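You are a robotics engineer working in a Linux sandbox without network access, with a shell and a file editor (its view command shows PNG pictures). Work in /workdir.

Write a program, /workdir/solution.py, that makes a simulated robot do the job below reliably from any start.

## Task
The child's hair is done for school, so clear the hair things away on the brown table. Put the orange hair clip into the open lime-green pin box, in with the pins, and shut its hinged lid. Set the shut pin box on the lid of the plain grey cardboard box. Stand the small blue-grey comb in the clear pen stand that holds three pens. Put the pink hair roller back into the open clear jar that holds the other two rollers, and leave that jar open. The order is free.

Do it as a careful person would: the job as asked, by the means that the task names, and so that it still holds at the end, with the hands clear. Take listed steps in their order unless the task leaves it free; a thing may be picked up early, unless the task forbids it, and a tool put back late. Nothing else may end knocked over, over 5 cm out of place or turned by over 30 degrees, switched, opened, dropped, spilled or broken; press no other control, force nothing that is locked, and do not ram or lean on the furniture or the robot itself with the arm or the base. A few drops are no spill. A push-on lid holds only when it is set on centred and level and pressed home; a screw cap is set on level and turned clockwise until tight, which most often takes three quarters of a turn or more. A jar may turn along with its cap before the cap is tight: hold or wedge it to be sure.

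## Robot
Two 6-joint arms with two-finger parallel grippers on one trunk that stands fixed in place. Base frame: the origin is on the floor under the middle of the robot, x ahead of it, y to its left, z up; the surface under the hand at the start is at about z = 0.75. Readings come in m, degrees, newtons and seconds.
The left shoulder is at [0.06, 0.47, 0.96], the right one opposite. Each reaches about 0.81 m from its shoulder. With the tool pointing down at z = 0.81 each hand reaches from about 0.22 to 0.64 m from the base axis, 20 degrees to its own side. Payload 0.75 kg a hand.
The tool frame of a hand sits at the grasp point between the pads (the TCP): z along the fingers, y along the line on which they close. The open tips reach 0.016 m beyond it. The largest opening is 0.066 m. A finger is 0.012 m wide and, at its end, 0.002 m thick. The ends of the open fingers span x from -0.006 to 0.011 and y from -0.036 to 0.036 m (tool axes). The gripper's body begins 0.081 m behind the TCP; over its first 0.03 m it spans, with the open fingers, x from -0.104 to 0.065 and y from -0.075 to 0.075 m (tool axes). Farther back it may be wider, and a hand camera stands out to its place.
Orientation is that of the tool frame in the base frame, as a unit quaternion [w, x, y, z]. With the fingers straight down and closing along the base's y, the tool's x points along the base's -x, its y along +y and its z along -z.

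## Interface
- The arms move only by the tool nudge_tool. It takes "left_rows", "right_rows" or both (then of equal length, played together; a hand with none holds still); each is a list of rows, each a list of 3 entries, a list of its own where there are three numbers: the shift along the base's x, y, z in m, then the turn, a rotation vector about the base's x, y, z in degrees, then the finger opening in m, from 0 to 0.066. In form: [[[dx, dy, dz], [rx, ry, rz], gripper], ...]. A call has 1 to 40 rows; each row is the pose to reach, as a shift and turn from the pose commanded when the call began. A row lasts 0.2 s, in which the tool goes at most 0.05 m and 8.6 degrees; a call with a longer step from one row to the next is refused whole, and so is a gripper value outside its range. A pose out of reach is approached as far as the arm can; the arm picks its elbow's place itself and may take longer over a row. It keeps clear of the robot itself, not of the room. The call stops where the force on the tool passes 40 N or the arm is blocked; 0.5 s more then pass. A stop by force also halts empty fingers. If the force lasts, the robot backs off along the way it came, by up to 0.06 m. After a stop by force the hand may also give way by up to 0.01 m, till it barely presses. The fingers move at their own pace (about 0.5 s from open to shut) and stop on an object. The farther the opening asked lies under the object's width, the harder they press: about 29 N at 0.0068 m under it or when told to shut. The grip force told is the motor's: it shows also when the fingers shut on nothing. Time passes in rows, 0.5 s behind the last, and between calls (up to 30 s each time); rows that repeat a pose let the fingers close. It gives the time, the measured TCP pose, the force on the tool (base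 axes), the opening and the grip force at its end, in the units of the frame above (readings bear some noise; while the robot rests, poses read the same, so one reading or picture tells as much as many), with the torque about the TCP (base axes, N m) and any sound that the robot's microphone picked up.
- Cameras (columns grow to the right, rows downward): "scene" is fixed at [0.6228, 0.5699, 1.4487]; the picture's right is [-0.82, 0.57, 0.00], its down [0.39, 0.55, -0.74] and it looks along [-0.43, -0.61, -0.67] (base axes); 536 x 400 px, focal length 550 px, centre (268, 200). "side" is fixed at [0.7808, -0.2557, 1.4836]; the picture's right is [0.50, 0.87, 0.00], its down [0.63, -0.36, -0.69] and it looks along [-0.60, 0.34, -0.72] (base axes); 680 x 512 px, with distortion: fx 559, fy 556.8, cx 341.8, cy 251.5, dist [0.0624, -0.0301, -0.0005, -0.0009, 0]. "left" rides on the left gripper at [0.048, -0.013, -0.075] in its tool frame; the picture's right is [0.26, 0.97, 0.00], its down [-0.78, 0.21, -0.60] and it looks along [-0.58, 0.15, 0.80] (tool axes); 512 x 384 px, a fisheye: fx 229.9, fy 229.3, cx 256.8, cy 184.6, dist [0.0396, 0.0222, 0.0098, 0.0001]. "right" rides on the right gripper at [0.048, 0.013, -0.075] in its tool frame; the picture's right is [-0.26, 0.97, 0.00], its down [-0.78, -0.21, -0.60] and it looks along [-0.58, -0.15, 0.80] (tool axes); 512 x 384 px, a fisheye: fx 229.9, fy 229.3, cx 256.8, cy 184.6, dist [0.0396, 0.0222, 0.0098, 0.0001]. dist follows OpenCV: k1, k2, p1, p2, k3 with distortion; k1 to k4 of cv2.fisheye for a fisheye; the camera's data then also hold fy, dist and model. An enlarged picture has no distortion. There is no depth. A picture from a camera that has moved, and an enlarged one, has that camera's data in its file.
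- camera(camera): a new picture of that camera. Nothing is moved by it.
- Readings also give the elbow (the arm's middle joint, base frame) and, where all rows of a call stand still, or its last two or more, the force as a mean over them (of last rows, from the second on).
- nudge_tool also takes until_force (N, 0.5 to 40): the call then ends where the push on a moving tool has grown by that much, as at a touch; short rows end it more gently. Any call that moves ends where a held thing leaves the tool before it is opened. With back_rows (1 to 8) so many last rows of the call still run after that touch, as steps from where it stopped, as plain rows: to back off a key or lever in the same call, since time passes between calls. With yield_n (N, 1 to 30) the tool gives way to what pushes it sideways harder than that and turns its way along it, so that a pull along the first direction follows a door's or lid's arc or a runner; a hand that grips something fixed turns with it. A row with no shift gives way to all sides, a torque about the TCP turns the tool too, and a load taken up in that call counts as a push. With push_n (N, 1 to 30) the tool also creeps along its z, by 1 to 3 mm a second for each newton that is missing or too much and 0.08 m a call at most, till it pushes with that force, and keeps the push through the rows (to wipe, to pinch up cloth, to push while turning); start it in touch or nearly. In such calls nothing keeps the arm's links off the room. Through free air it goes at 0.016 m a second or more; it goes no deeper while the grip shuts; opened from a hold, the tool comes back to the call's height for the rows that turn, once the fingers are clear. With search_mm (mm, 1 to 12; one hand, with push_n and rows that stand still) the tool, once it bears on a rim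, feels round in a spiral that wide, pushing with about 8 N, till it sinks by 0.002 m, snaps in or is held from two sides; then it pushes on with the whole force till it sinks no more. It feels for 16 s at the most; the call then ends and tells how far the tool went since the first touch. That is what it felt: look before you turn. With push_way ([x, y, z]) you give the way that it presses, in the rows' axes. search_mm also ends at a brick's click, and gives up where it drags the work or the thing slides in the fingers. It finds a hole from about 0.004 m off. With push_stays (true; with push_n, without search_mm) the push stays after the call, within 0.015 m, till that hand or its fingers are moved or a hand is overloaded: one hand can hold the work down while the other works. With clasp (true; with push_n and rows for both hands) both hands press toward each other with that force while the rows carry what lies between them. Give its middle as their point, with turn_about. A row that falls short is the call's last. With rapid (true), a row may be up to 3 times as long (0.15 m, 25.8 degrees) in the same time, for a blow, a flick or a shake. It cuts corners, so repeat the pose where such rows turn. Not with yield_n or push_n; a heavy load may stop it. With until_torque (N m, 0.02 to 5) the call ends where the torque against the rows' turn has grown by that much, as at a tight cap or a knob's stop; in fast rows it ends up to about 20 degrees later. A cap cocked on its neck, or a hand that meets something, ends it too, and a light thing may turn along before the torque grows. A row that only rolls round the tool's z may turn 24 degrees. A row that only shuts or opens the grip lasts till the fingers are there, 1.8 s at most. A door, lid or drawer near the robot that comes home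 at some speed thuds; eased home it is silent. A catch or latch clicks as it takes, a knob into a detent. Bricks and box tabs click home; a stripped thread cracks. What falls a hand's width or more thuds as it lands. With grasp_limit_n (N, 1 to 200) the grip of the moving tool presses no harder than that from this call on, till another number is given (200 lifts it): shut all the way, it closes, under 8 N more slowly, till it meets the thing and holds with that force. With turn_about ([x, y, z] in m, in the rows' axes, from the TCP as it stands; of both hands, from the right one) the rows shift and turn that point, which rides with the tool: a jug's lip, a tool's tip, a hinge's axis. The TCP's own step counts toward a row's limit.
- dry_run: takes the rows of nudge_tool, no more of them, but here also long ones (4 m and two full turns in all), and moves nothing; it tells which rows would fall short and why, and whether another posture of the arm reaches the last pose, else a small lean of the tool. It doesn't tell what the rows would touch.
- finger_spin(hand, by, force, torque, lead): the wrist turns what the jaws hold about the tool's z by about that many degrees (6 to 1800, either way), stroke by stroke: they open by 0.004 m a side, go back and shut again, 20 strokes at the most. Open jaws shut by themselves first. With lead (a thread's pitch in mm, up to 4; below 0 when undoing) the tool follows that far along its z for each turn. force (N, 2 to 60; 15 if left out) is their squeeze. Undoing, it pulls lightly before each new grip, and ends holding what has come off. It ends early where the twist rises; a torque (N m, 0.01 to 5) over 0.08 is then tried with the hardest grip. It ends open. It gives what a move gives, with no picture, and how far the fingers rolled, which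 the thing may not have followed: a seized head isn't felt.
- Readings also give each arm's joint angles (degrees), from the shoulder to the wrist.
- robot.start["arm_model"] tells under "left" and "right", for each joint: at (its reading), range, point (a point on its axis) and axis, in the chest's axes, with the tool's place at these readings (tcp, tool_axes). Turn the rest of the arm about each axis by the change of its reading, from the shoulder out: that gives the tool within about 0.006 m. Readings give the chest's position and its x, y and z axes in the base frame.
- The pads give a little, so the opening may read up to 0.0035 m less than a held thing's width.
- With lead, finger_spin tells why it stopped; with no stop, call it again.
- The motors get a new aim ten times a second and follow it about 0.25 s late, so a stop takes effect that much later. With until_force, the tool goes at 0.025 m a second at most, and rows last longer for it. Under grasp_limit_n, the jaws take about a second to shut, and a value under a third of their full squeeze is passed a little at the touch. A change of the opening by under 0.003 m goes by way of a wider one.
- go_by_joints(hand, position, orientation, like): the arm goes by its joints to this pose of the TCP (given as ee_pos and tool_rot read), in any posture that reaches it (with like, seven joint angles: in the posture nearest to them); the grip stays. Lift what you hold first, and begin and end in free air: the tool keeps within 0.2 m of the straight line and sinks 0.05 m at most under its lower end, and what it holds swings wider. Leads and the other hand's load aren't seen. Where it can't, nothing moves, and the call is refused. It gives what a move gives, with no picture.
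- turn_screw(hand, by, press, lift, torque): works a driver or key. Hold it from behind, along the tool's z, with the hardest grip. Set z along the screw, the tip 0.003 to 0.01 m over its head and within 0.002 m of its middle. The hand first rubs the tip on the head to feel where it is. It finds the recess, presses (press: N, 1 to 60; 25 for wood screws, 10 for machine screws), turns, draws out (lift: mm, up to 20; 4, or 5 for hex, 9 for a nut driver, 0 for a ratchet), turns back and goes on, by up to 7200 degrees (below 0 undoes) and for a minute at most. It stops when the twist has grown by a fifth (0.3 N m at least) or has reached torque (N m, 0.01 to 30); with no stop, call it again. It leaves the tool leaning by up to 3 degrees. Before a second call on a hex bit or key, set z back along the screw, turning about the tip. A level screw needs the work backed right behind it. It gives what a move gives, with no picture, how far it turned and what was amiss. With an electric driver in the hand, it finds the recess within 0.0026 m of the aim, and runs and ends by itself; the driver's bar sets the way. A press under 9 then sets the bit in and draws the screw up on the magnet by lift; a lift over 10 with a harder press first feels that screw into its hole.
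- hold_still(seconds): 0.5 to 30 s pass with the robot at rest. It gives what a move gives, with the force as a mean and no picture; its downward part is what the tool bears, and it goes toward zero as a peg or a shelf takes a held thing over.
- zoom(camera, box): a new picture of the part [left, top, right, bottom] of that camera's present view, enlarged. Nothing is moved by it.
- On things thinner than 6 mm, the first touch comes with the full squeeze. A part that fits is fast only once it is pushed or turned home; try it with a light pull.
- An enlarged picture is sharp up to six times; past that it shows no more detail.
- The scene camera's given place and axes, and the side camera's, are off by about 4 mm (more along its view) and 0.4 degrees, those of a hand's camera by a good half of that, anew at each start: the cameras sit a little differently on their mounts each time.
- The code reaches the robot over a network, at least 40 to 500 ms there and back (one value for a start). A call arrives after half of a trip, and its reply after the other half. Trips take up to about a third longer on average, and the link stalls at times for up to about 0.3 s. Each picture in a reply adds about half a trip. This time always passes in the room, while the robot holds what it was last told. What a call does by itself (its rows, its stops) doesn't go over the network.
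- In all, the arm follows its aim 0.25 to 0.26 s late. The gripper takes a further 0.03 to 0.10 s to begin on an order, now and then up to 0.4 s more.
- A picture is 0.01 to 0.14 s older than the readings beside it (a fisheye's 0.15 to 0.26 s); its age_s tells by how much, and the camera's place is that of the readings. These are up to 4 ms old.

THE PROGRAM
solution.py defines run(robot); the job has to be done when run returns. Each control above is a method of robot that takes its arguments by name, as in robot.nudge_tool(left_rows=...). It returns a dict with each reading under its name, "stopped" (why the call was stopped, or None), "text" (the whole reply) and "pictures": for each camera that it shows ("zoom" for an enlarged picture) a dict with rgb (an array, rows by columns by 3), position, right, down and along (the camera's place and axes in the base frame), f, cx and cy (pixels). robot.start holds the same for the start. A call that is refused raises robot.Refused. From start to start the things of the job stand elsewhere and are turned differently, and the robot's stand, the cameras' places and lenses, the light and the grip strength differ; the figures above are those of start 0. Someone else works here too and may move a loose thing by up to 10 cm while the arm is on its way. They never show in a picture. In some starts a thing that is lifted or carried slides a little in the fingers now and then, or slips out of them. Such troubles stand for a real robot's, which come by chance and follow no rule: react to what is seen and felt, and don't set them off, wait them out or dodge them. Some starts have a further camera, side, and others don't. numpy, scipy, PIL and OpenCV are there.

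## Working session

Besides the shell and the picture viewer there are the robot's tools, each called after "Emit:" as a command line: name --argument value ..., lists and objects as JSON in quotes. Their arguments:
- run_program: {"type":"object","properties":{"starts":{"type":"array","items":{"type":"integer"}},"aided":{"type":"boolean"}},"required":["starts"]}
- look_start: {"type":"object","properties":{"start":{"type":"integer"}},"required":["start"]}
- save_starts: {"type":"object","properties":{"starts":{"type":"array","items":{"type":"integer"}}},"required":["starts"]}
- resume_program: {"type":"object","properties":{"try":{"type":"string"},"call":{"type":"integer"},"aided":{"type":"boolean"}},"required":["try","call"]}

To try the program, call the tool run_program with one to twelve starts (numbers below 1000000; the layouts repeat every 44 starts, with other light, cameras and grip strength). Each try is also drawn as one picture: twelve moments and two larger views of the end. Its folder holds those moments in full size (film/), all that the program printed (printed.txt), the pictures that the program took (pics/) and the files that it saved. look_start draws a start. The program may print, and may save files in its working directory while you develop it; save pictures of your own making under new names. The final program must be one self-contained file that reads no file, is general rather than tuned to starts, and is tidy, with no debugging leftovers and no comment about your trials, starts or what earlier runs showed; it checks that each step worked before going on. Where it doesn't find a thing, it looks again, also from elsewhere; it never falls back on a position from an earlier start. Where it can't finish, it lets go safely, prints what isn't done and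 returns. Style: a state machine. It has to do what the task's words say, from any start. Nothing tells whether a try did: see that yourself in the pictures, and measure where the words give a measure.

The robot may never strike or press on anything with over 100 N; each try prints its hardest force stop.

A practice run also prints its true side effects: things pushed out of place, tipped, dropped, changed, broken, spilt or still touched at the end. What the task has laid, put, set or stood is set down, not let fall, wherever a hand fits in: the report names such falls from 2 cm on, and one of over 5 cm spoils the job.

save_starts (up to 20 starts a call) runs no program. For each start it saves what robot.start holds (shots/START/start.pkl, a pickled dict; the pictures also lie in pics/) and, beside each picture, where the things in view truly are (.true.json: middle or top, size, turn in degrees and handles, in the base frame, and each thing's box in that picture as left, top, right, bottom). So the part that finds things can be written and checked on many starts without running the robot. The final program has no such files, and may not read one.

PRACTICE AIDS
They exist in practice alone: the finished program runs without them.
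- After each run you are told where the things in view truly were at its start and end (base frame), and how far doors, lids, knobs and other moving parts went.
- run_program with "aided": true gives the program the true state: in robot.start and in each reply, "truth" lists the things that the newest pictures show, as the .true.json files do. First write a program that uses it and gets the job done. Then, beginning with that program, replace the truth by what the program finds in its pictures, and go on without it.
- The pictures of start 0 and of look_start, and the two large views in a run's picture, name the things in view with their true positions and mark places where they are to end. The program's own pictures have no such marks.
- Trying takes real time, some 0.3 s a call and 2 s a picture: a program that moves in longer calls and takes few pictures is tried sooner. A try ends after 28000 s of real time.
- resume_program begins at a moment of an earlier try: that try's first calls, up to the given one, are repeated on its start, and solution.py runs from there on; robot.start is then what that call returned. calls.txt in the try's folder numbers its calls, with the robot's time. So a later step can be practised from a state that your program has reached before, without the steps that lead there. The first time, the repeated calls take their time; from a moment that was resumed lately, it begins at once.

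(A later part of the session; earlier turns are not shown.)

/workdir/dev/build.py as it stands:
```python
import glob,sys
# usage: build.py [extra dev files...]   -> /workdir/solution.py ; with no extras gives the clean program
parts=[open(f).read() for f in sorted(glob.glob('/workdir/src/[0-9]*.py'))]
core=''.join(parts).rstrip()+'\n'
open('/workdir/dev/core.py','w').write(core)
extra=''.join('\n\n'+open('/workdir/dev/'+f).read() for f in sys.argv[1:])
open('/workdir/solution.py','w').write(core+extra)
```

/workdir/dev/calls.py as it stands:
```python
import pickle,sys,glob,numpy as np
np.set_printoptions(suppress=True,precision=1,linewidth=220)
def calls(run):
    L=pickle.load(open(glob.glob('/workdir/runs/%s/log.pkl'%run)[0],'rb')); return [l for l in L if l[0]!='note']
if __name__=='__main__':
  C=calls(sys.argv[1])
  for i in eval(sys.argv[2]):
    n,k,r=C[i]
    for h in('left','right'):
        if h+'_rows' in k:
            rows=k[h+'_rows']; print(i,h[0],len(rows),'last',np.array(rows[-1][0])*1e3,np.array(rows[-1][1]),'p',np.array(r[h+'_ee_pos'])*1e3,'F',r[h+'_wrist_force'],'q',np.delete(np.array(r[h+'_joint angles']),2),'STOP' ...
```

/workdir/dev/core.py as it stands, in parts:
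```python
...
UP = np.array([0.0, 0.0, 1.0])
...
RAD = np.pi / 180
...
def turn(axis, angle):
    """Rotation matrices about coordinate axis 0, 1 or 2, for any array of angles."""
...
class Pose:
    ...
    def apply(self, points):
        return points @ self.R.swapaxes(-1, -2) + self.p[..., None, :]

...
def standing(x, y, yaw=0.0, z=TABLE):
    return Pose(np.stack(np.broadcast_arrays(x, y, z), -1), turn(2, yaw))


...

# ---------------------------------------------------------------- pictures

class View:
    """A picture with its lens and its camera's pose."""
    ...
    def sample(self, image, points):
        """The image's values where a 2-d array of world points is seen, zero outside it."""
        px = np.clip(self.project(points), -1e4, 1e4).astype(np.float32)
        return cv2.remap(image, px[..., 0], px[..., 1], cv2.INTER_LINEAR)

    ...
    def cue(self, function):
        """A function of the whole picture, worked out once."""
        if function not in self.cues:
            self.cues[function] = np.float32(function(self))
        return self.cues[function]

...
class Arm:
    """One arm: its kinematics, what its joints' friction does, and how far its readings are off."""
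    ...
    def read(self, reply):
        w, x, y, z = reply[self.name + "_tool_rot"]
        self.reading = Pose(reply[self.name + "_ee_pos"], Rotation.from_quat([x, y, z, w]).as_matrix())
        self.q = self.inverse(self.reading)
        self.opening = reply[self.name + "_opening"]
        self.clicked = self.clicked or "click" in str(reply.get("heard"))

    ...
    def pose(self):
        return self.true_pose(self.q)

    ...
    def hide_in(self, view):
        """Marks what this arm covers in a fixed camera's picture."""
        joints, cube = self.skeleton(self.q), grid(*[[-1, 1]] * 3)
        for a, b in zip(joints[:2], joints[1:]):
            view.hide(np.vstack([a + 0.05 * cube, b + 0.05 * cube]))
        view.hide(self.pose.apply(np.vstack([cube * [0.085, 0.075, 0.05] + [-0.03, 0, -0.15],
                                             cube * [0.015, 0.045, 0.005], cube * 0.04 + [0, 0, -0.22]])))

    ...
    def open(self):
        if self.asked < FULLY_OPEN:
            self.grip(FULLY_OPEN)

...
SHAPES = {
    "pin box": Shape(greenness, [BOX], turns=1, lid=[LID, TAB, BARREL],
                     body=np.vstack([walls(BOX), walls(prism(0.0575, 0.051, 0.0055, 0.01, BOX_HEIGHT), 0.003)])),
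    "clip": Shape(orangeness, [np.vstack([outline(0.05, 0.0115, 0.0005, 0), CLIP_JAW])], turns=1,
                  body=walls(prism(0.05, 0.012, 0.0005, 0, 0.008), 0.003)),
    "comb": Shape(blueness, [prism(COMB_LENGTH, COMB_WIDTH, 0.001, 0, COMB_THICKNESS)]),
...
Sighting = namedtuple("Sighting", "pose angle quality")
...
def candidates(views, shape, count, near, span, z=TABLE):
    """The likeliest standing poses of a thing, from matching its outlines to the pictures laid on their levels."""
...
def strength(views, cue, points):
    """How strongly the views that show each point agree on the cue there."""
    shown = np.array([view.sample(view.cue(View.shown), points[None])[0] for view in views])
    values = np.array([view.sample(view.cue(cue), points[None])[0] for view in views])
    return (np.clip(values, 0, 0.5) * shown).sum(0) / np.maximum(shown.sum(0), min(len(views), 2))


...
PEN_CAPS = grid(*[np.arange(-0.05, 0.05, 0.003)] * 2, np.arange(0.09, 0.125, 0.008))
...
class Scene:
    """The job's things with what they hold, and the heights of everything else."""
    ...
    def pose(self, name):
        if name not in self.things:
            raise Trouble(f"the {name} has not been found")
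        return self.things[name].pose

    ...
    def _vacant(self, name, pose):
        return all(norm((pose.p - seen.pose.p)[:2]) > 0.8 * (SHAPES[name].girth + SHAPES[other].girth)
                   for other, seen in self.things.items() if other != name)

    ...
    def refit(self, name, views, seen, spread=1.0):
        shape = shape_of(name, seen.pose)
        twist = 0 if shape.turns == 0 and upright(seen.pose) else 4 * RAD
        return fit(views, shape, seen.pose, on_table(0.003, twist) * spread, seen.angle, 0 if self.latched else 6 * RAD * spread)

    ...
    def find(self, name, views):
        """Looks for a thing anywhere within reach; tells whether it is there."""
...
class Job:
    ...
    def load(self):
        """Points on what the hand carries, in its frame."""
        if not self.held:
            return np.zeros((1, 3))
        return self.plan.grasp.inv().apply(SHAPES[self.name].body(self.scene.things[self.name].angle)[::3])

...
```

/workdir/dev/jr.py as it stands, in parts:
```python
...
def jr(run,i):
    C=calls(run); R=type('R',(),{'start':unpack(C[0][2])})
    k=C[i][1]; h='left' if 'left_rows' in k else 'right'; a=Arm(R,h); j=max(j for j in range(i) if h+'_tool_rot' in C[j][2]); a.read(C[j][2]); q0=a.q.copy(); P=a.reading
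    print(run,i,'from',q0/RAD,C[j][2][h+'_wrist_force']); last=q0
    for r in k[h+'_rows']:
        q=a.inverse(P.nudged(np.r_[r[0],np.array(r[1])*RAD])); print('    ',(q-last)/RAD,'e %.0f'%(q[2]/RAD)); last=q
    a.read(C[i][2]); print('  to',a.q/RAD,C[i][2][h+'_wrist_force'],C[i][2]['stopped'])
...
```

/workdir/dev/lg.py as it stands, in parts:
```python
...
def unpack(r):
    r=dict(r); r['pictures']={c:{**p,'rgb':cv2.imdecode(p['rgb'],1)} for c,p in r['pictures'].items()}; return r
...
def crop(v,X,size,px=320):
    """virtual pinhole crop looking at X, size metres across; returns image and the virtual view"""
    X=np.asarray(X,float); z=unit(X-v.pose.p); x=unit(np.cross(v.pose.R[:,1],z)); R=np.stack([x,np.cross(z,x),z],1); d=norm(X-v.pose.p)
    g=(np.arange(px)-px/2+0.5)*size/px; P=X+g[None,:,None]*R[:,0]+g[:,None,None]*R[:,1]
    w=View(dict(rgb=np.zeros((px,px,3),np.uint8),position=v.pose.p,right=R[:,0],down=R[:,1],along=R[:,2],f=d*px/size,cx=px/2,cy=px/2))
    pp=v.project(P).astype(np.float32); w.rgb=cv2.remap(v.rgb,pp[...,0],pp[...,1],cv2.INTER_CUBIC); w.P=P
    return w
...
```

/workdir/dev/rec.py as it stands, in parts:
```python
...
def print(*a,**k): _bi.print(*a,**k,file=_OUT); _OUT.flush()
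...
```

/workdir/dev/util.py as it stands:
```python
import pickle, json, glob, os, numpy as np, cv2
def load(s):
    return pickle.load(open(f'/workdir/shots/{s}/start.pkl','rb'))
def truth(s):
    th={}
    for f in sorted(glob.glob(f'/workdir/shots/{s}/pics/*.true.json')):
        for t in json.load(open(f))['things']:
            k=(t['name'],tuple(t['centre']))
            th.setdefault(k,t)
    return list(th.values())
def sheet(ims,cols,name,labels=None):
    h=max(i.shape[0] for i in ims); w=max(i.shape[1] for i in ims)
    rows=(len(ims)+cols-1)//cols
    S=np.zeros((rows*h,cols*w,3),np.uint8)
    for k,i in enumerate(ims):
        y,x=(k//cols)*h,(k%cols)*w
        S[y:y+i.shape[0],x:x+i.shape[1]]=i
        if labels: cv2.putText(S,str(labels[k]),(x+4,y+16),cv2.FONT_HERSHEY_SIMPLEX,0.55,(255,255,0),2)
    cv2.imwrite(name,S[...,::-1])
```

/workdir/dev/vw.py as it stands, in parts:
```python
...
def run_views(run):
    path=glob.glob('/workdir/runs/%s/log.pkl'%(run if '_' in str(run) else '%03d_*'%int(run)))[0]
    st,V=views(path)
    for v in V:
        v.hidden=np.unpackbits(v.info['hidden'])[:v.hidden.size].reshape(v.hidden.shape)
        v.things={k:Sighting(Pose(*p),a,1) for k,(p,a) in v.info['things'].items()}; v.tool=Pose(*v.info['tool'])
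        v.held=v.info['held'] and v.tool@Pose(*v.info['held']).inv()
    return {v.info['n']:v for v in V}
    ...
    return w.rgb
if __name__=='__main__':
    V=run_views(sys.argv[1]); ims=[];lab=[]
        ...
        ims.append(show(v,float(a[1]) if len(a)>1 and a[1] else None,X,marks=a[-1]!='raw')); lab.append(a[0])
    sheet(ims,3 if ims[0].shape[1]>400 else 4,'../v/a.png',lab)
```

```bash
cd /workdir/dev; cat > fs2.py <<'E'
from lg import *
from calls import calls
import glob,matplotlib
E
cat > fs2.py <<'E'
from lg import *
from calls import calls
import glob
np.set_printoptions(precision=0)
for d in sorted(glob.glob('/workdir/runs/02[3-9]*')):
    C=calls(d.split('/')[-1]); R=type('R',(),{'start':unpack(C[0][2])}); A={h:Arm(R,h) for h in('left','right')}; T={h:[] for h in A}
    for i,(n,k,r) in enumerate(C):
        for h,a in A.items():
            if h+'_rows' in k:
                q0=a.q; a.read(r); out=turn(2,a.q[0])[:,0]; F=np.array(r[h+'_wrist_force'])
                T[h].append((a.q[2]/RAD,F@out,F[2],i,a.q[4]/RAD))
    for h in A:
        t=np.array(T[h]); s=''
        for lo,hi in((20,40),(40,48),(48,56),(56,70),(70,90),(90,140)):
            m=(t[:,0]>lo)&(t[:,0]<=hi)
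            s+=' | %d: '%lo+('%4.0f..%3.0f'%(t[m,1].min(),t[m,1].max()) if m.any() else '        -')
        print(d[-11:],h[0],s)
E
python3 fs2.py; python3 calls.py 023_start3 'range(255,270)'; python3 calls.py 023_start30 'range(26,44)';  python3 calls.py 023_start1 'range(72,96)'
```

```text
/023_start1 l  | 20:  -37..-24 | 40:  -34..-34 | 48:  -29..  6 | 56:  -28.. 28 | 70:  -20..  7 | 90:  -17.. 14
/023_start1 r  | 20:  -25.. 11 | 40:  -30.. -7 | 48:  -27..  4 | 56:  -20.. 18 | 70:  -19.. 22 | 90:  -15.. 19
/023_start3 l  | 20:  -37.. 12 | 40:  -35.. 37 | 48:  -22..  1 | 56:  -25.. 29 | 70:  -20.. 25 | 90:  -19.. 21
/023_start3 r  | 20:  -33.. -7 | 40:  -30..  8 | 48:  -27.. 29 | 56:  -23.. 23 | 70:  -21.. 18 | 90:    3.. 13
023_start30 l  | 20:  -36.. 20 | 40:  -30.. 36 | 48:  -30.. 34 | 56:  -24.. 32 | 70:  -21.. 25 | 90:  -23.. 20
023_start30 r  | 20:  -35..  9 | 40:  -30..-24 | 48:  -26..  6 | 56:  -26.. 27 | 70:  -18..  6 | 90:  -16.. 18
/023_start4 l  | 20:         - | 40:  -28.. 14 | 48:  -25.. 32 | 56:  -12.. 28 | 70:  -21.. 20 | 90:   -0.. 12
/023_start4 r  | 20:         - | 40:    3.. 29 | 48:  -25.. 21 | 56:  -21.. 22 | 70:  -19.. 20 | 90:    0.. 12
255 l 1 last [ 4.4 -5.2  3.1] [-0.3 -0.9  0.2] p [582.4 184.3 837.3] F [-21.2, 11.6, 2.3] q [ 26.8  44.3  66.7   7.4  50.8 159.4] 
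256 l 2 last [-4.8  2.5 -9. ] [ 0.5  0.8 -0.3] p [583.9 184.  836.4] F [13.7, -5.8, 9.7] q [ 26.8  44.4  66.8   7.2  50.1 159.9] 
257 l 2 last [-0.4 -0.6 -2.9] [-0.2  0.1  0.1] p [584.3 183.2 836.5] F [12.3, -3.9, 9.1] q [ 26.8  44.3  66.9   7.2  49.7 159.9] 
258 l 3 last [0. 0. 0.] [0 0 0] p [584.8 183.1 836.8] F [-9.3, 4.7, -1.7] q [ 26.9  44.4  66.9   7.1  49.6 159.9] 
259 l 4 last [ 9.6 -4.4 47.7] [-1.2 -3.2  0.4] p [585.3 182.  845.5] F [0.0, -0.7, -8.9] q [ 27.   44.   65.6   6.8  51.6 160.4] 
260 l 2 last [-0.5  0.2 17.7] [-0.  0.  0.] p [585.4 181.5 863.6] F [-3.5, 0.8, -9.5] q [ 27.   42.8  64.3   6.7  54.  160.6] 
261 l 27 last [ -8.1 -17.1  14. ] [  32.9  -11.8 -100.6] p [581.6 162.3 904.9] F [-22.6, 14.8, -4.1] q [31.2 51.8 37.6 -2.1 81.1 63.3] 
263 l 28 last [ 5.2 22.5 11.1] [  18.5  -11.  -109.1] p [580.3 164.7 897. ] F [-14.3, 8.2, -3.9] q [30.9 51.7 39.3 -1.5 80.1 49.7] STOP
264 l 4 last [-1.4  0.5 31.6] [ 0.4  0.7 -0.2] p [580.4 166.1 934.8] F [-30.2, 18.9, -6.9] q [30.9 52.  31.4 -1.8 87.6 50.1] 
265 l 21 last [-292.1  301.6   71.5] [  5.    8.  -17.6] p [ 290.7  465.2 1012.2] F [14.1, -1.2, 5.8] q [  1.2 -23.1 122.2   0.1  81.6   2.6] 
267 r 15 last [ 79.4 375.5  -3.6] [ 0.4  0.5 34.8] p [ 375.4 -103.8 1011.6] F [-14.0, -17.8, -8.6] q [49.7 27.4 60.2 -1.2 94.6 13.6] 
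269 r 14 last [  60.  -104.5   14.2] [  1.6  -3.  -55.2] p [ 436.7 -202.5 1014.5] F [11.8, 9.2, 1.2] q [36.2 21.9 68.5 -1.9 91.1 55. ] 
26 l 4 last [ 19.6 -17.1 -36.9] [ 0.3  0.7 -0.2] p [517.4 -54.6 867. ] F [-25.1, 26.5, -0.3] q [48.6 60.8 32.7  1.1 54.7  5.9] 
27 l 3 last [  0.6   1.3 -20.9] [0.8 0.1 0. ] p [517.8 -53.9 848.2] F [-11.4, 13.1, 4.3] q [48.6 62.8 32.   1.1 54.3  5.8] 
29 l 3 last [ -1.5  -3.3 -14.7] [-0.5 -0.3  0.1] p [519.6 -55.  831.2] F [5.1, -4.4, 4.7] q [48.6 64.  33.1  0.8 51.5  5.9] 
30 l 1 last [-0.6  0.3 -5.7] [-0.1  0.1  0.2] p [519.5 -55.5 827.2] F [7.6, -7.3, 3.9] q [48.7 64.1 33.7  0.4 50.6  6.8] 
31 l 1 last [ 1.5  2.6 -5.7] [-0.1  0.2 -0.3] p [516.2 -53.7 812.2] F [13.1, -15.0, 1.2] q [48.8 64.3 35.8  0.7 48.9  6.1] 
32 l 3 last [0. 0. 0.] [0 0 0] p [516.5 -53.1 812.8] F [-19.7, 23.0, 0.8] q [48.6 64.2 35.9  1.2 48.9  5.6] 
34 l 6 last [ 2.4 -2.4 62.1] [-2.2 -1.4 -0.5] p [517.  -53.2 847.3] F [5.6, -6.5, -7.3] q [48.4 61.8 34.2  1.8 52.7  5.3] 
36 l 26 last [-125.7    7.1  -27.1] [  2.9   0.7 -14. ] p [489.5 -39.6 865.3] F [-23.3, 26.9, -1.6] q [49.1 60.3 31.1  2.8 66.1  3.1] STOP
37 l 3 last [0. 0. 0.] [0 0 0] p [490.2 -39.5 865.6] F [-22.7, 24.4, -0.8] q [49.1 60.4 30.9  2.8 66.2  3.1] 
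39 l 17 last [-94.3  -8.2  -6.1] [ -7.1  -6.2 -10.9] p [481.2 -41.4 852.2] F [-21.6, 25.2, -1.0] q [49.7 58.9 36.4  3.2 62.4  2.2] STOP
40 l 3 last [0. 0. 0.] [0 0 0] p [482.4 -40.4 851.5] F [-22.1, 25.1, -1.0] q [49.5 59.1 35.9  3.2 62.7  2.2] 
42 l 15 last [-86.4  -5.7   7. ] [-7.2 -6.2 -9.7] p [395.6 -41.9 836.1] F [14.5, -20.9, -5.4] q [55.5 42.1 74.3  6.6 34.4 -4.9] 
43 l 2 last [ 1.2 -3.5  7.3] [-1.5 -1.  -0.4] p [396.6 -46.  842.2] F [11.3, -15.0, -5.3] q [55.5 41.6 74.4  7.6 33.2 -6.6] 
72 l 12 last [ 4.4 -4.2 72.9] [-2.  -1.9 -0.2] p [465.3  37.9 881.8] F [3.1, -4.6, -6.9] q [ 41.6  38.4  70.9  20.5  50.1 141.9] 
73 l 5 last [-3.   1.  53.3] [-0.2  0.1 -0.7] p [463.4  37.2 934.2] F [-1.6, 1.2, -9.4] q [ 41.6  35.5  65.5  19.1  58.4 144.4] 
74 l 24 last [-29.5   6.2 -24.6] [ 22.8 -32.  -88.4] p [437.3  44.4 937.8] F [-17.9, 18.9, -5.0] q [46.7 37.3 58.4  5.4 72.6 60.3] 
75 l 3 last [0. 0. 0.] [0 0 0] p [437.3  44.1 938. ] F [-13.2, 13.7, -2.6] q [46.7 37.4 58.3  5.4 72.6 60.1] 
77 l 28 last [15.7 15.3 -5.6] [   9.6  -23.5 -107.9] p [450.9  58.1 931.7] F [-20.8, 19.2, -5.1] q [ 44.6  38.4  57.5   5.7  73.7 -52.9] 
78 l 4 last [ 1.   1.1 -0.5] [ 0.7 -1.8 -8.3] p [452.5  58.4 931.5] F [-10.1, 8.6, -1.1] q [ 44.4  38.5  57.4   5.7  73.5 -61.8] 
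80 l 28 last [-168.1  410.2   82.2] [ -0.3  17.9 106.8] p [ 288.4  467.8 1017.3] F [13.2, -0.1, 4.2] q [ -3.5 -24.3 122.2   4.8  82.1  -1.6] 
81 r 3 last [0. 0. 0.] [0 0 0] p [ 292.5 -465.2 1026.3] F [2.3, -0.8, -0.8] q [ -2.9 -24.4 120.7   4.7  82.8  -2.7] 
82 r 18 last [ 351.5  252.7 -154.2] [ 10.  -16.4  14.4] p [ 641.6 -215.5  865.5] F [-25.1, -8.8, 0.7] q [20.5 51.7 47.5 11.4 61.8  2.3] 
84 r 3 last [0. 0. 0.] [0 0 0] p [ 643.4 -214.1  865.8] F [-19.6, -6.4, 0.1] q [20.5 52.1 46.9 11.5 61.8  2.3] 
85 r 4 last [ 12.4   9.3 -38.5] [-0.3  0.7  1.3] p [ 652.1 -206.5  828.6] F [-28.6, -9.9, 1.4] q [20.8 59.1 40.2 11.7 62.5  1.6] 
86 r 3 last [  4.8   0.8 -16.4] [ 0.2 -0.6 -0.4] p [ 658.1 -204.7  811.8] F [9.8, 4.2, 2.9] q [20.8 61.3 39.3 11.8 60.1  1.6] 
88 r 4 last [ -1.1  -4.  -19.2] [-0.3  0.9  0.5] p [ 654.9 -207.2  792.4] F [-23.8, -7.7, 3.8] q [20.6 62.9 39.7 12.4 59.5  0.5] 
89 r 2 last [ -4.4   1.9 -14.2] [-0.7  0.4  0.5] p [ 651.  -206.5  780.6] F [-6.3, -2.4, 4.5] q [20.8 63.5 40.7 12.3 58.6  0.2] 
90 r 1 last [9.6 0.  6.6] [ 1.  -1.7 -0.5] p [ 658.6 -205.5  783.7] F [2.0, 0.1, 3.6] q [20.6 63.8 39.7 12.6 57.4 -0.2] 
91 r 3 last [0. 0. 0.] [0 0 0] p [ 659.  -206.   783.6] F [-2.8, 0.0, 3.9] q [20.6 63.8 39.8 12.7 57.2 -0.4] 
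93 r 6 last [ 2.8 -0.1 53.6] [ 0.6 -1.8  0.1] p [ 657.5 -207.5  805.2] F [0.9, -0.5, -8.3] q [20.5 62.2 38.7 12.2 60.7  0.4] 
95 r 25 last [-220.5  102.7  -11.9] [-1.  -0.3 40.6] p [ 445.7 -102.9  833.4] F [0.9, 0.8, 5.2] q [ 36.9  34.9  86.5  25.5  45.7 -35.9] 
```

```bash
cd /workdir/dev; python3 calls.py 023_start3 'range(58,70)'; for r in 023_start1 023_start3 023_start4 023_start30; do grep -B1 -E "^  grip" ../runs/$r/out.txt | grep -v "^--" | paste - - | cut -c1-150; echo; done
```

```text
58 l 3 last [0. 0. 0.] [0 0 0] p [310.4 104.2 844.8] F [8.1, -11.2, -3.4] q [ 53.4  26.9  94.7   5.7  59.  -83.3] 
59 l 4 last [ -3.6  -2.8 -52.5] [ 1.4  1.1 -0.1] p [310.1  98.  808.8] F [2.4, -1.2, 5.1] q [ 53.9  31.2  95.1   6.1  53.9 -83.3] 
60 l 3 last [  1.1   0.9 -15.4] [ 0.3 -0.4 -0.6] p [311.2  97.7 794.5] F [3.6, -3.5, 5.4] q [ 54.   33.   95.2   5.7  51.9 -83.5] 
62 l 4 last [  0.1   2.2 -19.2] [-0.1  0.5  0.5] p [309.4  99.  775.4] F [2.6, -4.8, 6.1] q [ 54.   35.1  96.    6.3  49.3 -84.3] 
63 l 2 last [ 4.9 -5.5 -4.1] [-0.7 -0.6  0.5] p [309.9  98.8 767.4] F [-9.4, 11.5, 5.1] q [ 54.   36.2  95.8   6.3  48.5 -84.2] 
64 l 1 last [-3.7  5.9 -8. ] [ 0.7  0.5 -0.4] p [311.8  97.9 765.8] F [1.5, -5.2, 11.7] q [ 53.8  36.4  95.8   6.5  47.9 -84.6] 
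65 l 1 last [-2.7  0.4 -5.5] [ 0.5 -0.1 -0.2] p [312.   97.8 765.8] F [6.6, -6.9, 19.8] q [ 53.9  36.4  95.8   6.2  47.7 -84.2] 
66 l 3 last [0. 0. 0.] [0 0 0] p [308.5 101.1 765.5] F [-3.6, 6.0, -1.3] q [ 54.1  36.1  96.3   5.8  48.2 -83.8] STOP
68 l 6 last [ 3.6 -7.5 55.7] [-1.7 -1.5  0. ] p [310.3  98.6 806.2] F [-2.0, 2.9, -10.0] q [ 54.2  31.5  95.2   5.   53.5 -82.8] 
  lowered #26 err [ 0.1 -0.   0.9] 0.4°	  grip #27 20.9 z 52.3
  lowered #56 err [0.9 0.5 0.2] 0.4°	  grip #57 21.2 z 48.2
   >> #90-91 pin box [0. 0. 4.] yaw 109.0 109.0 tilt 7	  grip #91 2.2 z 16.3
  lowered #127 err [0.7 1.1 0.9] 0.3°	  grip #129 11.4 z 1.8
  lowered #180 err [1.3 0.4 0. ] 0.4°	  grip #181 59.2 z 13.4
== recover pin box call 190	  grip #191 59.2 z 111.8
== recover pin box call 193	  grip #194 59.2 z 99.1
== recover pin box call 196	  grip #197 59.2 z 110.7

  lowered #31 err [-1.1 -0.5 -1.2] 0.2°	  grip #32 20.8 z 50.5
   !! stopped 66 stopped in row 1 (left hand): the force on the tool passed its limit at 40 N (the readings are from after the stop); the commanded po
   >> #122-123 pen stand [3. 3. 0.] yaw -45.0 -46.0 tilt 0	  grip #123 0.0 z 109.2
  lowered #157 err [0.6 0.5 0.6] 0.3°	  grip #158 11.5 z 5.4
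  lowered #189 err [ 0.8 -1.5  0.1] 0.2°	  grip #190 2.0 z 14.3
  lowered #240 err [ 1.1  0.4 -0.2] 0.3°	  grip #241 59.1 z 12.5
  lowered #295 err [-1.1 -0.3 -2.8] 0.3°	  grip #296 57.8 z 73.2

  lowered #31 err [ 0.2 -1.2 -0.1] 0.2°	  grip #32 21.2 z 50.4
  lowered #62 err [ 0.5  0.6 -1.8] 0.2°	  grip #63 20.9 z 49.4
   >> #96-97 fine comb [ 1. -3.  1.] yaw -45.0 -44.0 tilt 90	  grip #97 28.2 z 2.6
   >> #130-131 orange hair clip [ 4. -4.  0.] yaw 41.0 39.0 tilt 3	  grip #131 11.2 z 5.6
  lowered #178 err [-0.3 -0.6 -1.7] 0.5°	  grip #179 56.5 z 8.8
  lowered #209 err [-0.1  0.4  5.8] 0.4°	  grip #210 59.2 z 18.7

  lowered #31 err [-3.   1.  -9.3] 0.7°	  grip #32 20.8 z 43.8
== recover roller call 36	  grip #37 20.8 z 95.0
== recover roller call 39	  grip #40 20.8 z 81.9
  lowered #66 err [ 1.2 -1.3  0.3] 0.4°	  grip #67 21.2 z 52.0
   >> #100-101 fine comb [ 3. -3.  1.] yaw -45.0 -46.0 tilt 90	  grip #101 27.9 z 1.2
== recover comb call 105	  grip #106 0.0 z 104.3
  lowered #134 err [ 0.6 -0.3  0.5] 0.2°	  grip #136 28.3 z 0.8
  lowered #171 err [-0.9  1.  -2.4] 0.4°	  grip #172 3.1 z 11.2
  lowered #200 err [0.4 0.2 0.3] 0.3°	  grip #202 11.4 z 1.8
  lowered #251 err [-0.2  1.4 -2.8] 0.1°	  grip #252 57.7 z 8.6
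```

```bash
cd /workdir/dev; python3 rep.py 23 | cut -c1-170
```

```text
##### 023_start1
      look 5 False 0.41
      look 11 True 0.50
      pin box (629,-176) 107° q0.41 | grey box (595,92) 45° q0.49 | jar (455,34) 0° q0.31 | comb (279,0) 45° q0.33 | clip (498,-212) -15° q0.37 | roller (549,-129) 0° q0.
  roller>None r 8.5 t12/12
      placing None (400,-79,52) tilt 12 az -0 cam up 1.9s
      look 33 False 0.36
  roller>jar l 5.1 t24/24
      look 53 True 0.52
      look 58 True 0.49
      look 60 True 0.52
  pin box>None r 7.8 t20/20
      lowered #90 err [3.2 0.6 3.1] 0.8°
      >> #90-91 pin box [0. 0. 4.] yaw 109.0 109.0 tilt 7
      placing None (434,-102,16) tilt 21 az 83 cam dn 0.6s
  clip>pin box r 3.7 t15/15
      >> #113-114 orange hair clip [-17. 24. 0.] yaw 165.0 169.0 tilt 0
      >> #114-115 orange hair clip [-13. 20. 0.] yaw 169.0 171.0 tilt 0
      follow clip #116 [-28.6 43.4] 6.2° q0.38
  clip>pin box r 3.3 t10/10
      look 124 True 0.50
      look 135 False 0.38
      >> #138-139 pin box [ 1. -5. 0.] yaw 156.0 155.0 tilt 0
      follow pin box #147 [ 1.8 -6.1] -0.4° q0.47 lid 102.7
  pin box>None r 0.5 t15
      >> #161-162 orange hair clip [-3. -1. 1.] yaw -161.0 -161.0 tilt 5
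      >> #161-162 pin box [-3. 0. 0.] yaw 155.0 155.0 tilt 0
  pin box>grey box l 4.9 t35/35
      look 173 True 0.47
      look 177 True 0.51
      look 182 True 0.52
      look 184 False 0.44
      confirm grey box False [ 0.8 -0.3] q0.17
      !! stopped 190 stopped in row 5 (left hand): the force on the tool passed its limit at 40 N (the readings are from after the stop); the commanded pose is now the me
      Trouble: the left arm stopped: stopped in row 5 (left hand): the force on the tool passed its limit at 40 N (the readings are from after the stop); the commanded po
      !! stopped 193 stopped in row 5 (left hand): the force on the tool passed its limit at 40 N (the readings are from after the stop); the commanded pose is now the me
      Trouble: the left arm stopped: stopped in row 5 (left hand): the force on the tool passed its limit at 40 N (the readings are from after the stop); the commanded po
      placing None (383,-90,14) tilt 35 az -28 cam up 0.6s
      !! stopped 196 stopped in row 6 (left hand): the force on the tool passed its limit at 40 N (the readings are from after the stop); the commanded pose is now the me
      Trouble: the left arm stopped: stopped in row 6 (left hand): the force on the tool passed its limit at 40 N (the readings are from after the stop); the commanded po
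      placing None (383,-90,14) tilt 35 az -28 cam up 0.6s
      !! stopped 199 stopped in row 5 (left hand): the force on the tool passed its limit at 40 N (the readings are from after the stop); the commanded pose is now the me
      Trouble: the left arm stopped: stopped in row 5 (left hand): the force on the tool passed its limit at 40 N (the readings are from after the stop); the commanded po
      Not done: stand the comb in the pen stand
      Not done: set the pin box on the grey box
      real 347 s, cpu 51 s, calls 200
##### 023_start3
      look 10 False 0.00
  roller>jar l 6.2 t24/24
  comb>stand l 2.9 t5/75
      !! stopped 66 stopped in row 1 (left hand): the force on the tool passed its limit at 40 N (the readings are from after the stop); the commanded pose is now the mea
      look 67 True 0.52
      stowed comb False
      Trouble: the comb is not seen in its place
      look 96 False 0.00
      follow comb #102 [1.3 5.8] -8.6° q0.23
      pin box (618,-66) -124° q0.47 | grey box (593,165) 45° q0.49 | jar (450,108) 0° q0.47 | stand (373,216) 45° q0.40 | comb (368,201) 36° q0.23 | clip (499,-166) -65° 
  comb>stand l 3.1 t50/50
  comb>stand l 2.7 t20/20
      follow comb #109 [5.2 4.2] 3.9° q0.37
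  comb>stand l 3.1 t50/50
      follow comb #112 [4.6 4.1] -2.3° q0.36
  comb>stand l 5.3 t50/50
      >> #122-123 fine comb [4. 1. 1.] yaw -44.0 -46.0 tilt 162
      >> #122-123 pen stand [3. 3. 0.] yaw -45.0 -46.0 tilt 0
      Trouble: the fingers did not close on the comb
      look 134 False 0.00
      follow comb #141 LOST [0. 0.] 0.0° q0.26
      stowed comb False
      pin box (617,-66) -124° q0.47 | grey box (593,165) 45° q0.52 | jar (451,107) 0° q0.38 | stand (376,218) 44° q0.44 | clip (499,-165) -66° q0.34
  clip>pin box r 6.7 t26/37
      hold #164 SLID 11.0 q 0.15 0.19 0.20 [-0.9 -0.5 3.3] -2.9°
      lowered #169 err [-1. -1.2 -2.9] 0.3°
  pin box>None r 6.5 t36/36
      placing None (274,112,15) tilt 36 az 90 cam up 0.9s
  pin box>None l 0.7 t15
      >> #219-220 pin box [-3. 1. 0.] yaw -90.0 -90.0 tilt 0
      >> #220-221 orange hair clip [-4. 0. 0.] yaw 91.0 91.0 tilt 13
  pin box>grey box l 4.5 t20/20
      confirm grey box False [0.3 0.4] q0.21
      confirm grey box False [-0.1 0.1] q0.19
      !! stopped 263 stopped in row 7 (left hand): the force on the tool passed its limit at 40 N (the readings are from after the stop); the commanded pose is now the me
      Trouble: the left arm stopped: stopped in row 7 (left hand): the force on the tool passed its limit at 40 N (the readings are from after the stop); the commanded po
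      look 272 False 0.00
      follow grey box #278 [-1. 0.2] 0.2° q0.24
      stowed comb False
      pin box (597,164) -45° q0.37 | grey box (593,165) 45° q0.24 | jar (451,108) 0° q0.46 | stand (376,218) 44° q0.44
  pin box>grey box l 4.4 t25/24
      lowered #295 err [-1.1 -0.3 -2.8] 0.3°
      confirm grey box False [ 1.3 -0.1] q0.21
      confirm grey box False [0.6 0.9] q0.19
      Trouble: no way is seen to stand the comb in the pen stand
      Not done: stand the comb in the pen stand
      real 544 s, cpu 72 s, calls 321
##### 023_start30
  roller>jar l 7.9 t30/30
      lowered #31 err [-3. 1. -9.3] 0.7°
      placing None (395,-53,44) tilt 29 az -61 cam dn 2.3s
      !! stopped 36 stopped in row 10 (left hand): the force on the tool passed its limit at 40 N (the readings are from after the stop); the commanded pose is now the me
      Trouble: the left arm stopped: stopped in row 10 (left hand): the force on the tool passed its limit at 40 N (the readings are from after the stop); the commanded p
      placing None (395,-53,44) tilt 29 az -61 cam dn 2.5s
      !! stopped 39 stopped in row 5 (left hand): the force on the tool passed its limit at 40 N (the readings are from after the stop); the commanded pose is now the mea
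      Trouble: the left arm stopped: stopped in row 5 (left hand): the force on the tool passed its limit at 40 N (the readings are from after the stop); the commanded po
      placing None (395,-53,44) tilt 29 az -61 cam dn 2.3s
      lowered #47 err [ 1.6 -1.5 3.8] 0.4°
      follow roller #56 [-2.7 3.2] 0.0° q0.53
  roller>jar l 4.9 t18/18
      >> #74-75 roller jar [ 2. -6. 4.] yaw -45.0 -45.0 tilt 8
      >> #76-77 roller jar [ 2. -2. 1.] yaw -45.0 -45.0 tilt 10
      >> #77-78 roller jar [ 0. -1. -5.] yaw -45.0 -45.0 tilt 0
      >> #80-81 roller jar [0. 3. 0.] yaw -44.0 -43.0 tilt 0
      follow jar #89 [ 3.1 -6. ] 0.0° q0.41
  comb>stand l 2.8 t5/75
      >> #100-101 fine comb [ 3. -3. 1.] yaw -45.0 -46.0 tilt 90
      hold #104 SLID 28.0 q 0.26 0.47 0.43 [-1. 0.6 2.7] 7.1°
      !! stopped 105 stopped in row 8 (left hand): the held thing left the tool; the commanded pose is now the measured one
      Trouble: the left arm stopped: stopped in row 8 (left hand): the held thing left the tool; the commanded pose is now the measured one
      follow comb #123 [10.6 10.6] -5.7° q0.45
      pin box (576,-92) 131° q0.45 | grey box (562,128) 45° q0.49 | jar (426,64) 0° q0.53 | stand (343,177) 45° q0.45 | comb (258,42) 40° q0.45 | clip (512,-185) 79° q0.3
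  comb>stand l 3.2 t5/75
      hold #142 SLID 28.2 q 0.29 0.51 0.48 [-0.9 0.3 3.5] 2.8°
  pin box>None r 13.1 t20/20
      placing None (399,-52,10) tilt 20 az 83 cam up 1.1s
      lowered #181 err [0.7 2.9 3.5] 0.9°
  clip>pin box r 3.7 t5/5
  pin box>None r 0.5 t15
      >> #228-229 orange hair clip [1. 3. 0.] yaw -74.0 -74.0 tilt 0
      >> #229-230 pin box [1. 3. 0.] yaw 151.0 151.0 tilt 0
  pin box>grey box l 4.6 t25/25
      lowered #251 err [-0.2 1.4 -2.8] 0.1°
      confirm grey box False [0.3 0.4] q0.12
      confirm grey box False [-0.2 -0.1] q0.12
      real 455 s, cpu 61 s, calls 279
##### 023_start4
  roller>None r 8.3 t12/12
      placing None (381,-81,49) tilt 12 az 120 cam up 2.5s
  roller>jar l 5.0 t18/18
      >> #70-71 roller jar [ 1. -5. 4.] yaw -45.0 -45.0 tilt 7
      >> #71-72 roller jar [ 0. 0. -4.] yaw -45.0 -47.0 tilt 0
      >> #76-77 roller jar [2. 2. 0.] yaw -47.0 -45.0 tilt 0
      follow jar #85 [ 3.4 -2.7] 0.0° q0.40
  comb>stand l 2.5 t10/70
      look 92 True 0.48
      >> #96-97 fine comb [ 1. -3. 1.] yaw -45.0 -44.0 tilt 90
      look 98 False 0.32
      look 100 True 0.49
  clip>pin box r 4.3 t16/16
      lowered #129 err [ 0.7 -0.6 2.8] 0.4°
      >> #130-131 orange hair clip [ 4. -4. 0.] yaw 41.0 39.0 tilt 3
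  pin box>None r 0.6 t30
      lowered #158 err [2.5 2. 4.1] 0.6°
      >> #158-159 orange hair clip [-5. 10. 0.] yaw -20.0 -21.0 tilt 0
      >> #158-159 pin box [-4. 9. 0.] yaw -153.0 -154.0 tilt 0
      >> #159-160 orange hair clip [-1. 5. 0.] yaw -21.0 -22.0 tilt 0
      >> #159-160 pin box [-1. 5. 0.] yaw -154.0 -155.0 tilt 0
      follow pin box #168 [-4.8 15.4] -2.0° q0.46 lid -0.3
  pin box>None r 9.3 t10/10
      placing None (268,22,8) tilt 10 az 58 cam dn 1.0s
  pin box>grey box l 5.2 t25/25
      lowered #209 err [-0.1 0.4 5.8] 0.4°
      confirm grey box False [-0.4 0.3] q0.14
      confirm grey box False [-1.1 0.8] q0.14
      look 230 False 0.43
      real 380 s, cpu 51 s, calls 235
```

```bash
cd /workdir/dev; cat > tt.py <<'E'
# truth of named things over calls: tt.py RUN 'range' name...
from calls import *
C=calls(sys.argv[1])
for i in eval(sys.argv[2]):
    n,k,r=C[i]; h='left' if 'left_rows' in k else 'right' if 'right_rows' in k else None
    print(i,n[:3],*([np.array(r[h+'_ee_pos'])*1e3,'%.1f'%(r[h+'_opening']*1e3),np.array(r[h+'_wrist_force']).round()] if h else []),' '.join('%s%s t%d'%(t['name'].split()[-1],(np.array(t['centre'])*1e3).astype(int).tolist(),t.get('tilt',0)) for t in r.get('truth') or [] if t['name'] in sys.argv[3:]).replace(' ',''),list(r['pictures']) if i==eval(sys.argv[2])[0] else '')
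E
python3 tt.py 023_start30 'range(72,84)' 'roller jar' 'hair roller'; python3 tt.py 023_start4 'range(68,80)' 'roller jar' 'hair roller'; sed -n '/deliver roller call 6[0-9]/,/verify/p' ../runs/023_start30/out.txt | cut -c1-150 | head -20
```

```text
72 nud [428.9  55.8 936.1] 21.2 [ 3. -3.  7.] roller[431,52,895]t2jar[424,71,794]t0roller[435,81,784]t0roller[409,75,784]t0 []
73 cam roller[431,52,895]t2jar[424,71,794]t0roller[435,81,784]t0roller[409,75,784]t0 
74 nud [430.9  56.8 921.4] 21.2 [ 3. -4.  6.] roller[433,53,881]t1jar[424,71,794]t0roller[435,81,784]t0roller[409,75,784]t0 
75 nud [431.6  56.6 906.1] 21.2 [ 3. -3. 10.] roller[434,48,866]t12jar[426,65,798]t8roller[437,77,788]t8roller[411,70,788]t8 
76 nud [428.4  61.7 876.7] 21.0 [ 3. -1.  7.] roller[431,52,837]t13jar[426,65,798]t8roller[437,76,788]t8roller[411,69,789]t8 
77 nud [429.6  61.6 865.6] 21.0 [ 4. -3.  6.] roller[432,51,826]t14jar[428,63,799]t10roller[413,68,790]t10roller[439,74,790]t10 
78 nud [429.2  63.6 854.2] 21.0 [ 3. -3.  6.] roller[431,53,815]t14jar[428,62,794]t0roller[413,65,784]t1roller[441,72,784]t0 
79 nud [429.5  64.6 845.4] 21.0 [ 3. -3.  6.] roller[431,54,806]t14jar[428,63,794]t0roller[413,66,785]t3roller[441,74,784]t1 
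80 nud [429.3  65.9 841.1] 21.0 [-2.  1.  5.] roller[431,55,802]t14jar[428,64,795]t0roller[412,68,785]t4roller[441,76,784]t1 
81 nud [430.1  65.8 841. ] 26.0 [-1.  1.  5.] roller[433,47,784]t0jar[428,65,794]t0roller[414,67,784]t0roller[441,76,784]t0 
82 nud [429.5  64.1 882.9] 26.0 [ -1.   1. -10.] roller[433,47,784]t0jar[428,65,794]t0roller[414,67,784]t0roller[441,76,784]t0 
83 nud [428.1  60.1 937. ] 26.0 [-0.  1. -9.] roller[433,47,784]t0jar[428,65,794]t0roller[414,67,784]t0roller[441,76,784]t0 
68 nud [463.6  29.  921.3] 20.9 [-12.  12.   0.] roller[466,20,891]t0jar[460,35,794]t0roller[471,46,784]t0roller[445,40,784]t0 []
69 cam roller[467,20,891]t0jar[460,35,794]t0roller[471,46,784]t0roller[445,40,784]t0 
70 nud [465.1  25.9 914.6] 20.9 [ 2. -1.  6.] roller[468,17,885]t1jar[460,35,794]t0roller[471,46,784]t0roller[445,40,784]t0 
71 nud [463.   26.3 894.8] 21.6 [ 0. -0.  6.] roller[467,13,866]t13jar[461,30,798]t7roller[472,42,788]t7roller[446,35,788]t7 
72 nud [459.8  32.5 867.1] 21.2 [-3.  2.  5.] roller[463,20,838]t12jar[461,30,794]t0roller[446,35,784]t0roller[473,40,784]t0 
73 nud [462.7  32.2 856.8] 21.2 [ 2. -2.  6.] roller[466,19,828]t12jar[461,30,794]t0roller[473,40,784]t0roller[447,34,784]t0 
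74 nud [462.1  32.9 843.3] 21.2 [ 2. -2.  6.] roller[466,20,814]t12jar[461,30,794]t0roller[473,40,784]t1roller[447,34,784]t0 
75 nud [460.7  32.  833.2] 21.2 [-8.  8.  3.] roller[464,19,804]t12jar[461,30,794]t0roller[473,40,784]t1roller[446,34,784]t1 
76 nud [461.4  31.5 832.1] 21.2 [ 11. -12.  -4.] roller[465,18,803]t12jar[461,30,795]t0roller[473,40,784]t1roller[447,34,784]t0 
77 nud [462.6  30.5 837.6] 26.3 [ 8. -9. -2.] roller[464,19,784]t0jar[463,32,794]t0roller[473,40,784]t0roller[446,36,784]t0 
78 nud [464.4  27.3 878.9] 26.3 [ 1.  0. -8.] roller[464,19,784]t0jar[463,32,794]t0roller[473,40,784]t0roller[446,36,784]t0 
79 nud [464.9  24.8 932.1] 26.3 [ 1. -0. -8.] roller[464,19,784]t0jar[463,32,794]t0roller[473,40,784]t0roller[446,36,784]t0 
== deliver roller call 69
  hold #70  21.2 q 0.38 0.40 0.39 [ 0.1 -0.1  0.4] 0.2°
  placing jar (426,58,73) tilt 18 az -74 cam up rel [  2.9 -10.2  21. ] 0.0s
  hold #73  21.2 q 0.32 0.34 0.33 [ 0.6 -0.2 -0.7] 0.3°
  confirm jar True [ 0.5 -0.1] q0.36
  placing jar (426,58,73) tilt 18 az -74 cam up rel [  2.9 -10.2  21. ] 0.0s
   >> #74-75 roller jar [ 2. -6.  4.] yaw -45.0 -45.0 tilt 8
   >> #76-77 roller jar [ 2. -2.  1.] yaw -45.0 -45.0 tilt 10
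   >> #77-78 roller jar [ 0. -1. -5.] yaw -45.0 -45.0 tilt 0
  lowered #80 err [-0.2  0.8 -1. ] 0.4°
   >> #80-81 roller jar [0. 3. 0.] yaw -44.0 -43.0 tilt 0
== verify roller call 83
```

```bash
cd /workdir/dev; python3 build.py >/dev/null; cat > e2.py <<'E'
# survey views of a run, with the scene camera's: finds all things anew
from vw import *
import core
from util import truth
def survey_views(run,upto=20):
    V=run_views(run); st=unpack(pickle.load(open('/workdir/runs/%s/log.pkl'%run,'rb'))[0][2])
    from calls import calls
    C=calls(run); i=[i for i,c in enumerate(C) if c[0]=='camera' and c[1]['camera']=='scene'][0]
    R=type('R',(),{'start':st}); sv=View(unpack(C[i][2])['pictures']['scene'])
    for h in('left','right'):
        a=Arm(R,h); a.read([c[2] for c in C[:i] if h+'_tool_rot' in c[2]][-1]); a.hide_in(sv)
    W=[sv]+[v for n,v in V.items() if n<upto and v.info['ok']]
    return W,V,st
if __name__=='__main__':
    W,V,st=survey_views(sys.argv[1],18); S=Scene(); print([v.info['n'] for v in W[1:]])
    for n in ('pin box','grey box','jar'): S.find(n,W)
    T=[t for t in st['truth'] if t['name']=='pen stand'][0]; print(T['centre'],T['yaw'])
    for c in candidates(W,SHAPES['stand'],6,np.array([0.42,0.04]),np.array([0.25,0.44])):
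        f=S.refit('stand',W,c,1.5); print(c.pose.p[:2]*1e3,c.pose.yaw/RAD,'%.2f'%c.quality,S._vacant('stand',c.pose),'%.2f'%f.quality,'%.2f'%strength(W,orangeness,f.pose.apply(PEN_CAPS)).max())
    P=standing(*T['centre'][:2],T['yaw']*RAD); f=S.refit('stand',W,Sighting(P,0,0),2.5); print('at truth',f.pose.p,f.quality,strength(W,orangeness,f.pose.apply(PEN_CAPS)).max())
    sheet([crop(v,P.p+0.05*UP,0.2,300).rgb for v in W]+[cv2.cvtColor(np.uint8(np.clip(128+128*v.sample(v.cue(haze),crop(v,P.p+0.05*UP,0.2,300).P),0,255)),cv2.COLOR_GRAY2RGB) for v in W],len(W),'../v/a.png')
E
python3 e2.py 023_start1
```

```text
[7, 9, 11, 13, 15]
[0.382, 0.141, 0.788] -45.0
[288. 412.] 7.499999999999999 0.18 True 0.25 0.00
[594.  84.] 52.5 0.17 False 0.33 0.01
[298. 320.] 7.499999999999999 0.16 True 0.26 0.02
[ 614. -176.] 22.500000000000004 0.12 False 0.22 0.05
[292. 376.] 7.499999999999999 0.12 True 0.19 0.02
[456.  28.] 0.0 0.11 False 0.19 0.08
at truth [0.4 0.1 0.8] 0.2922507137281084 0.478578
```

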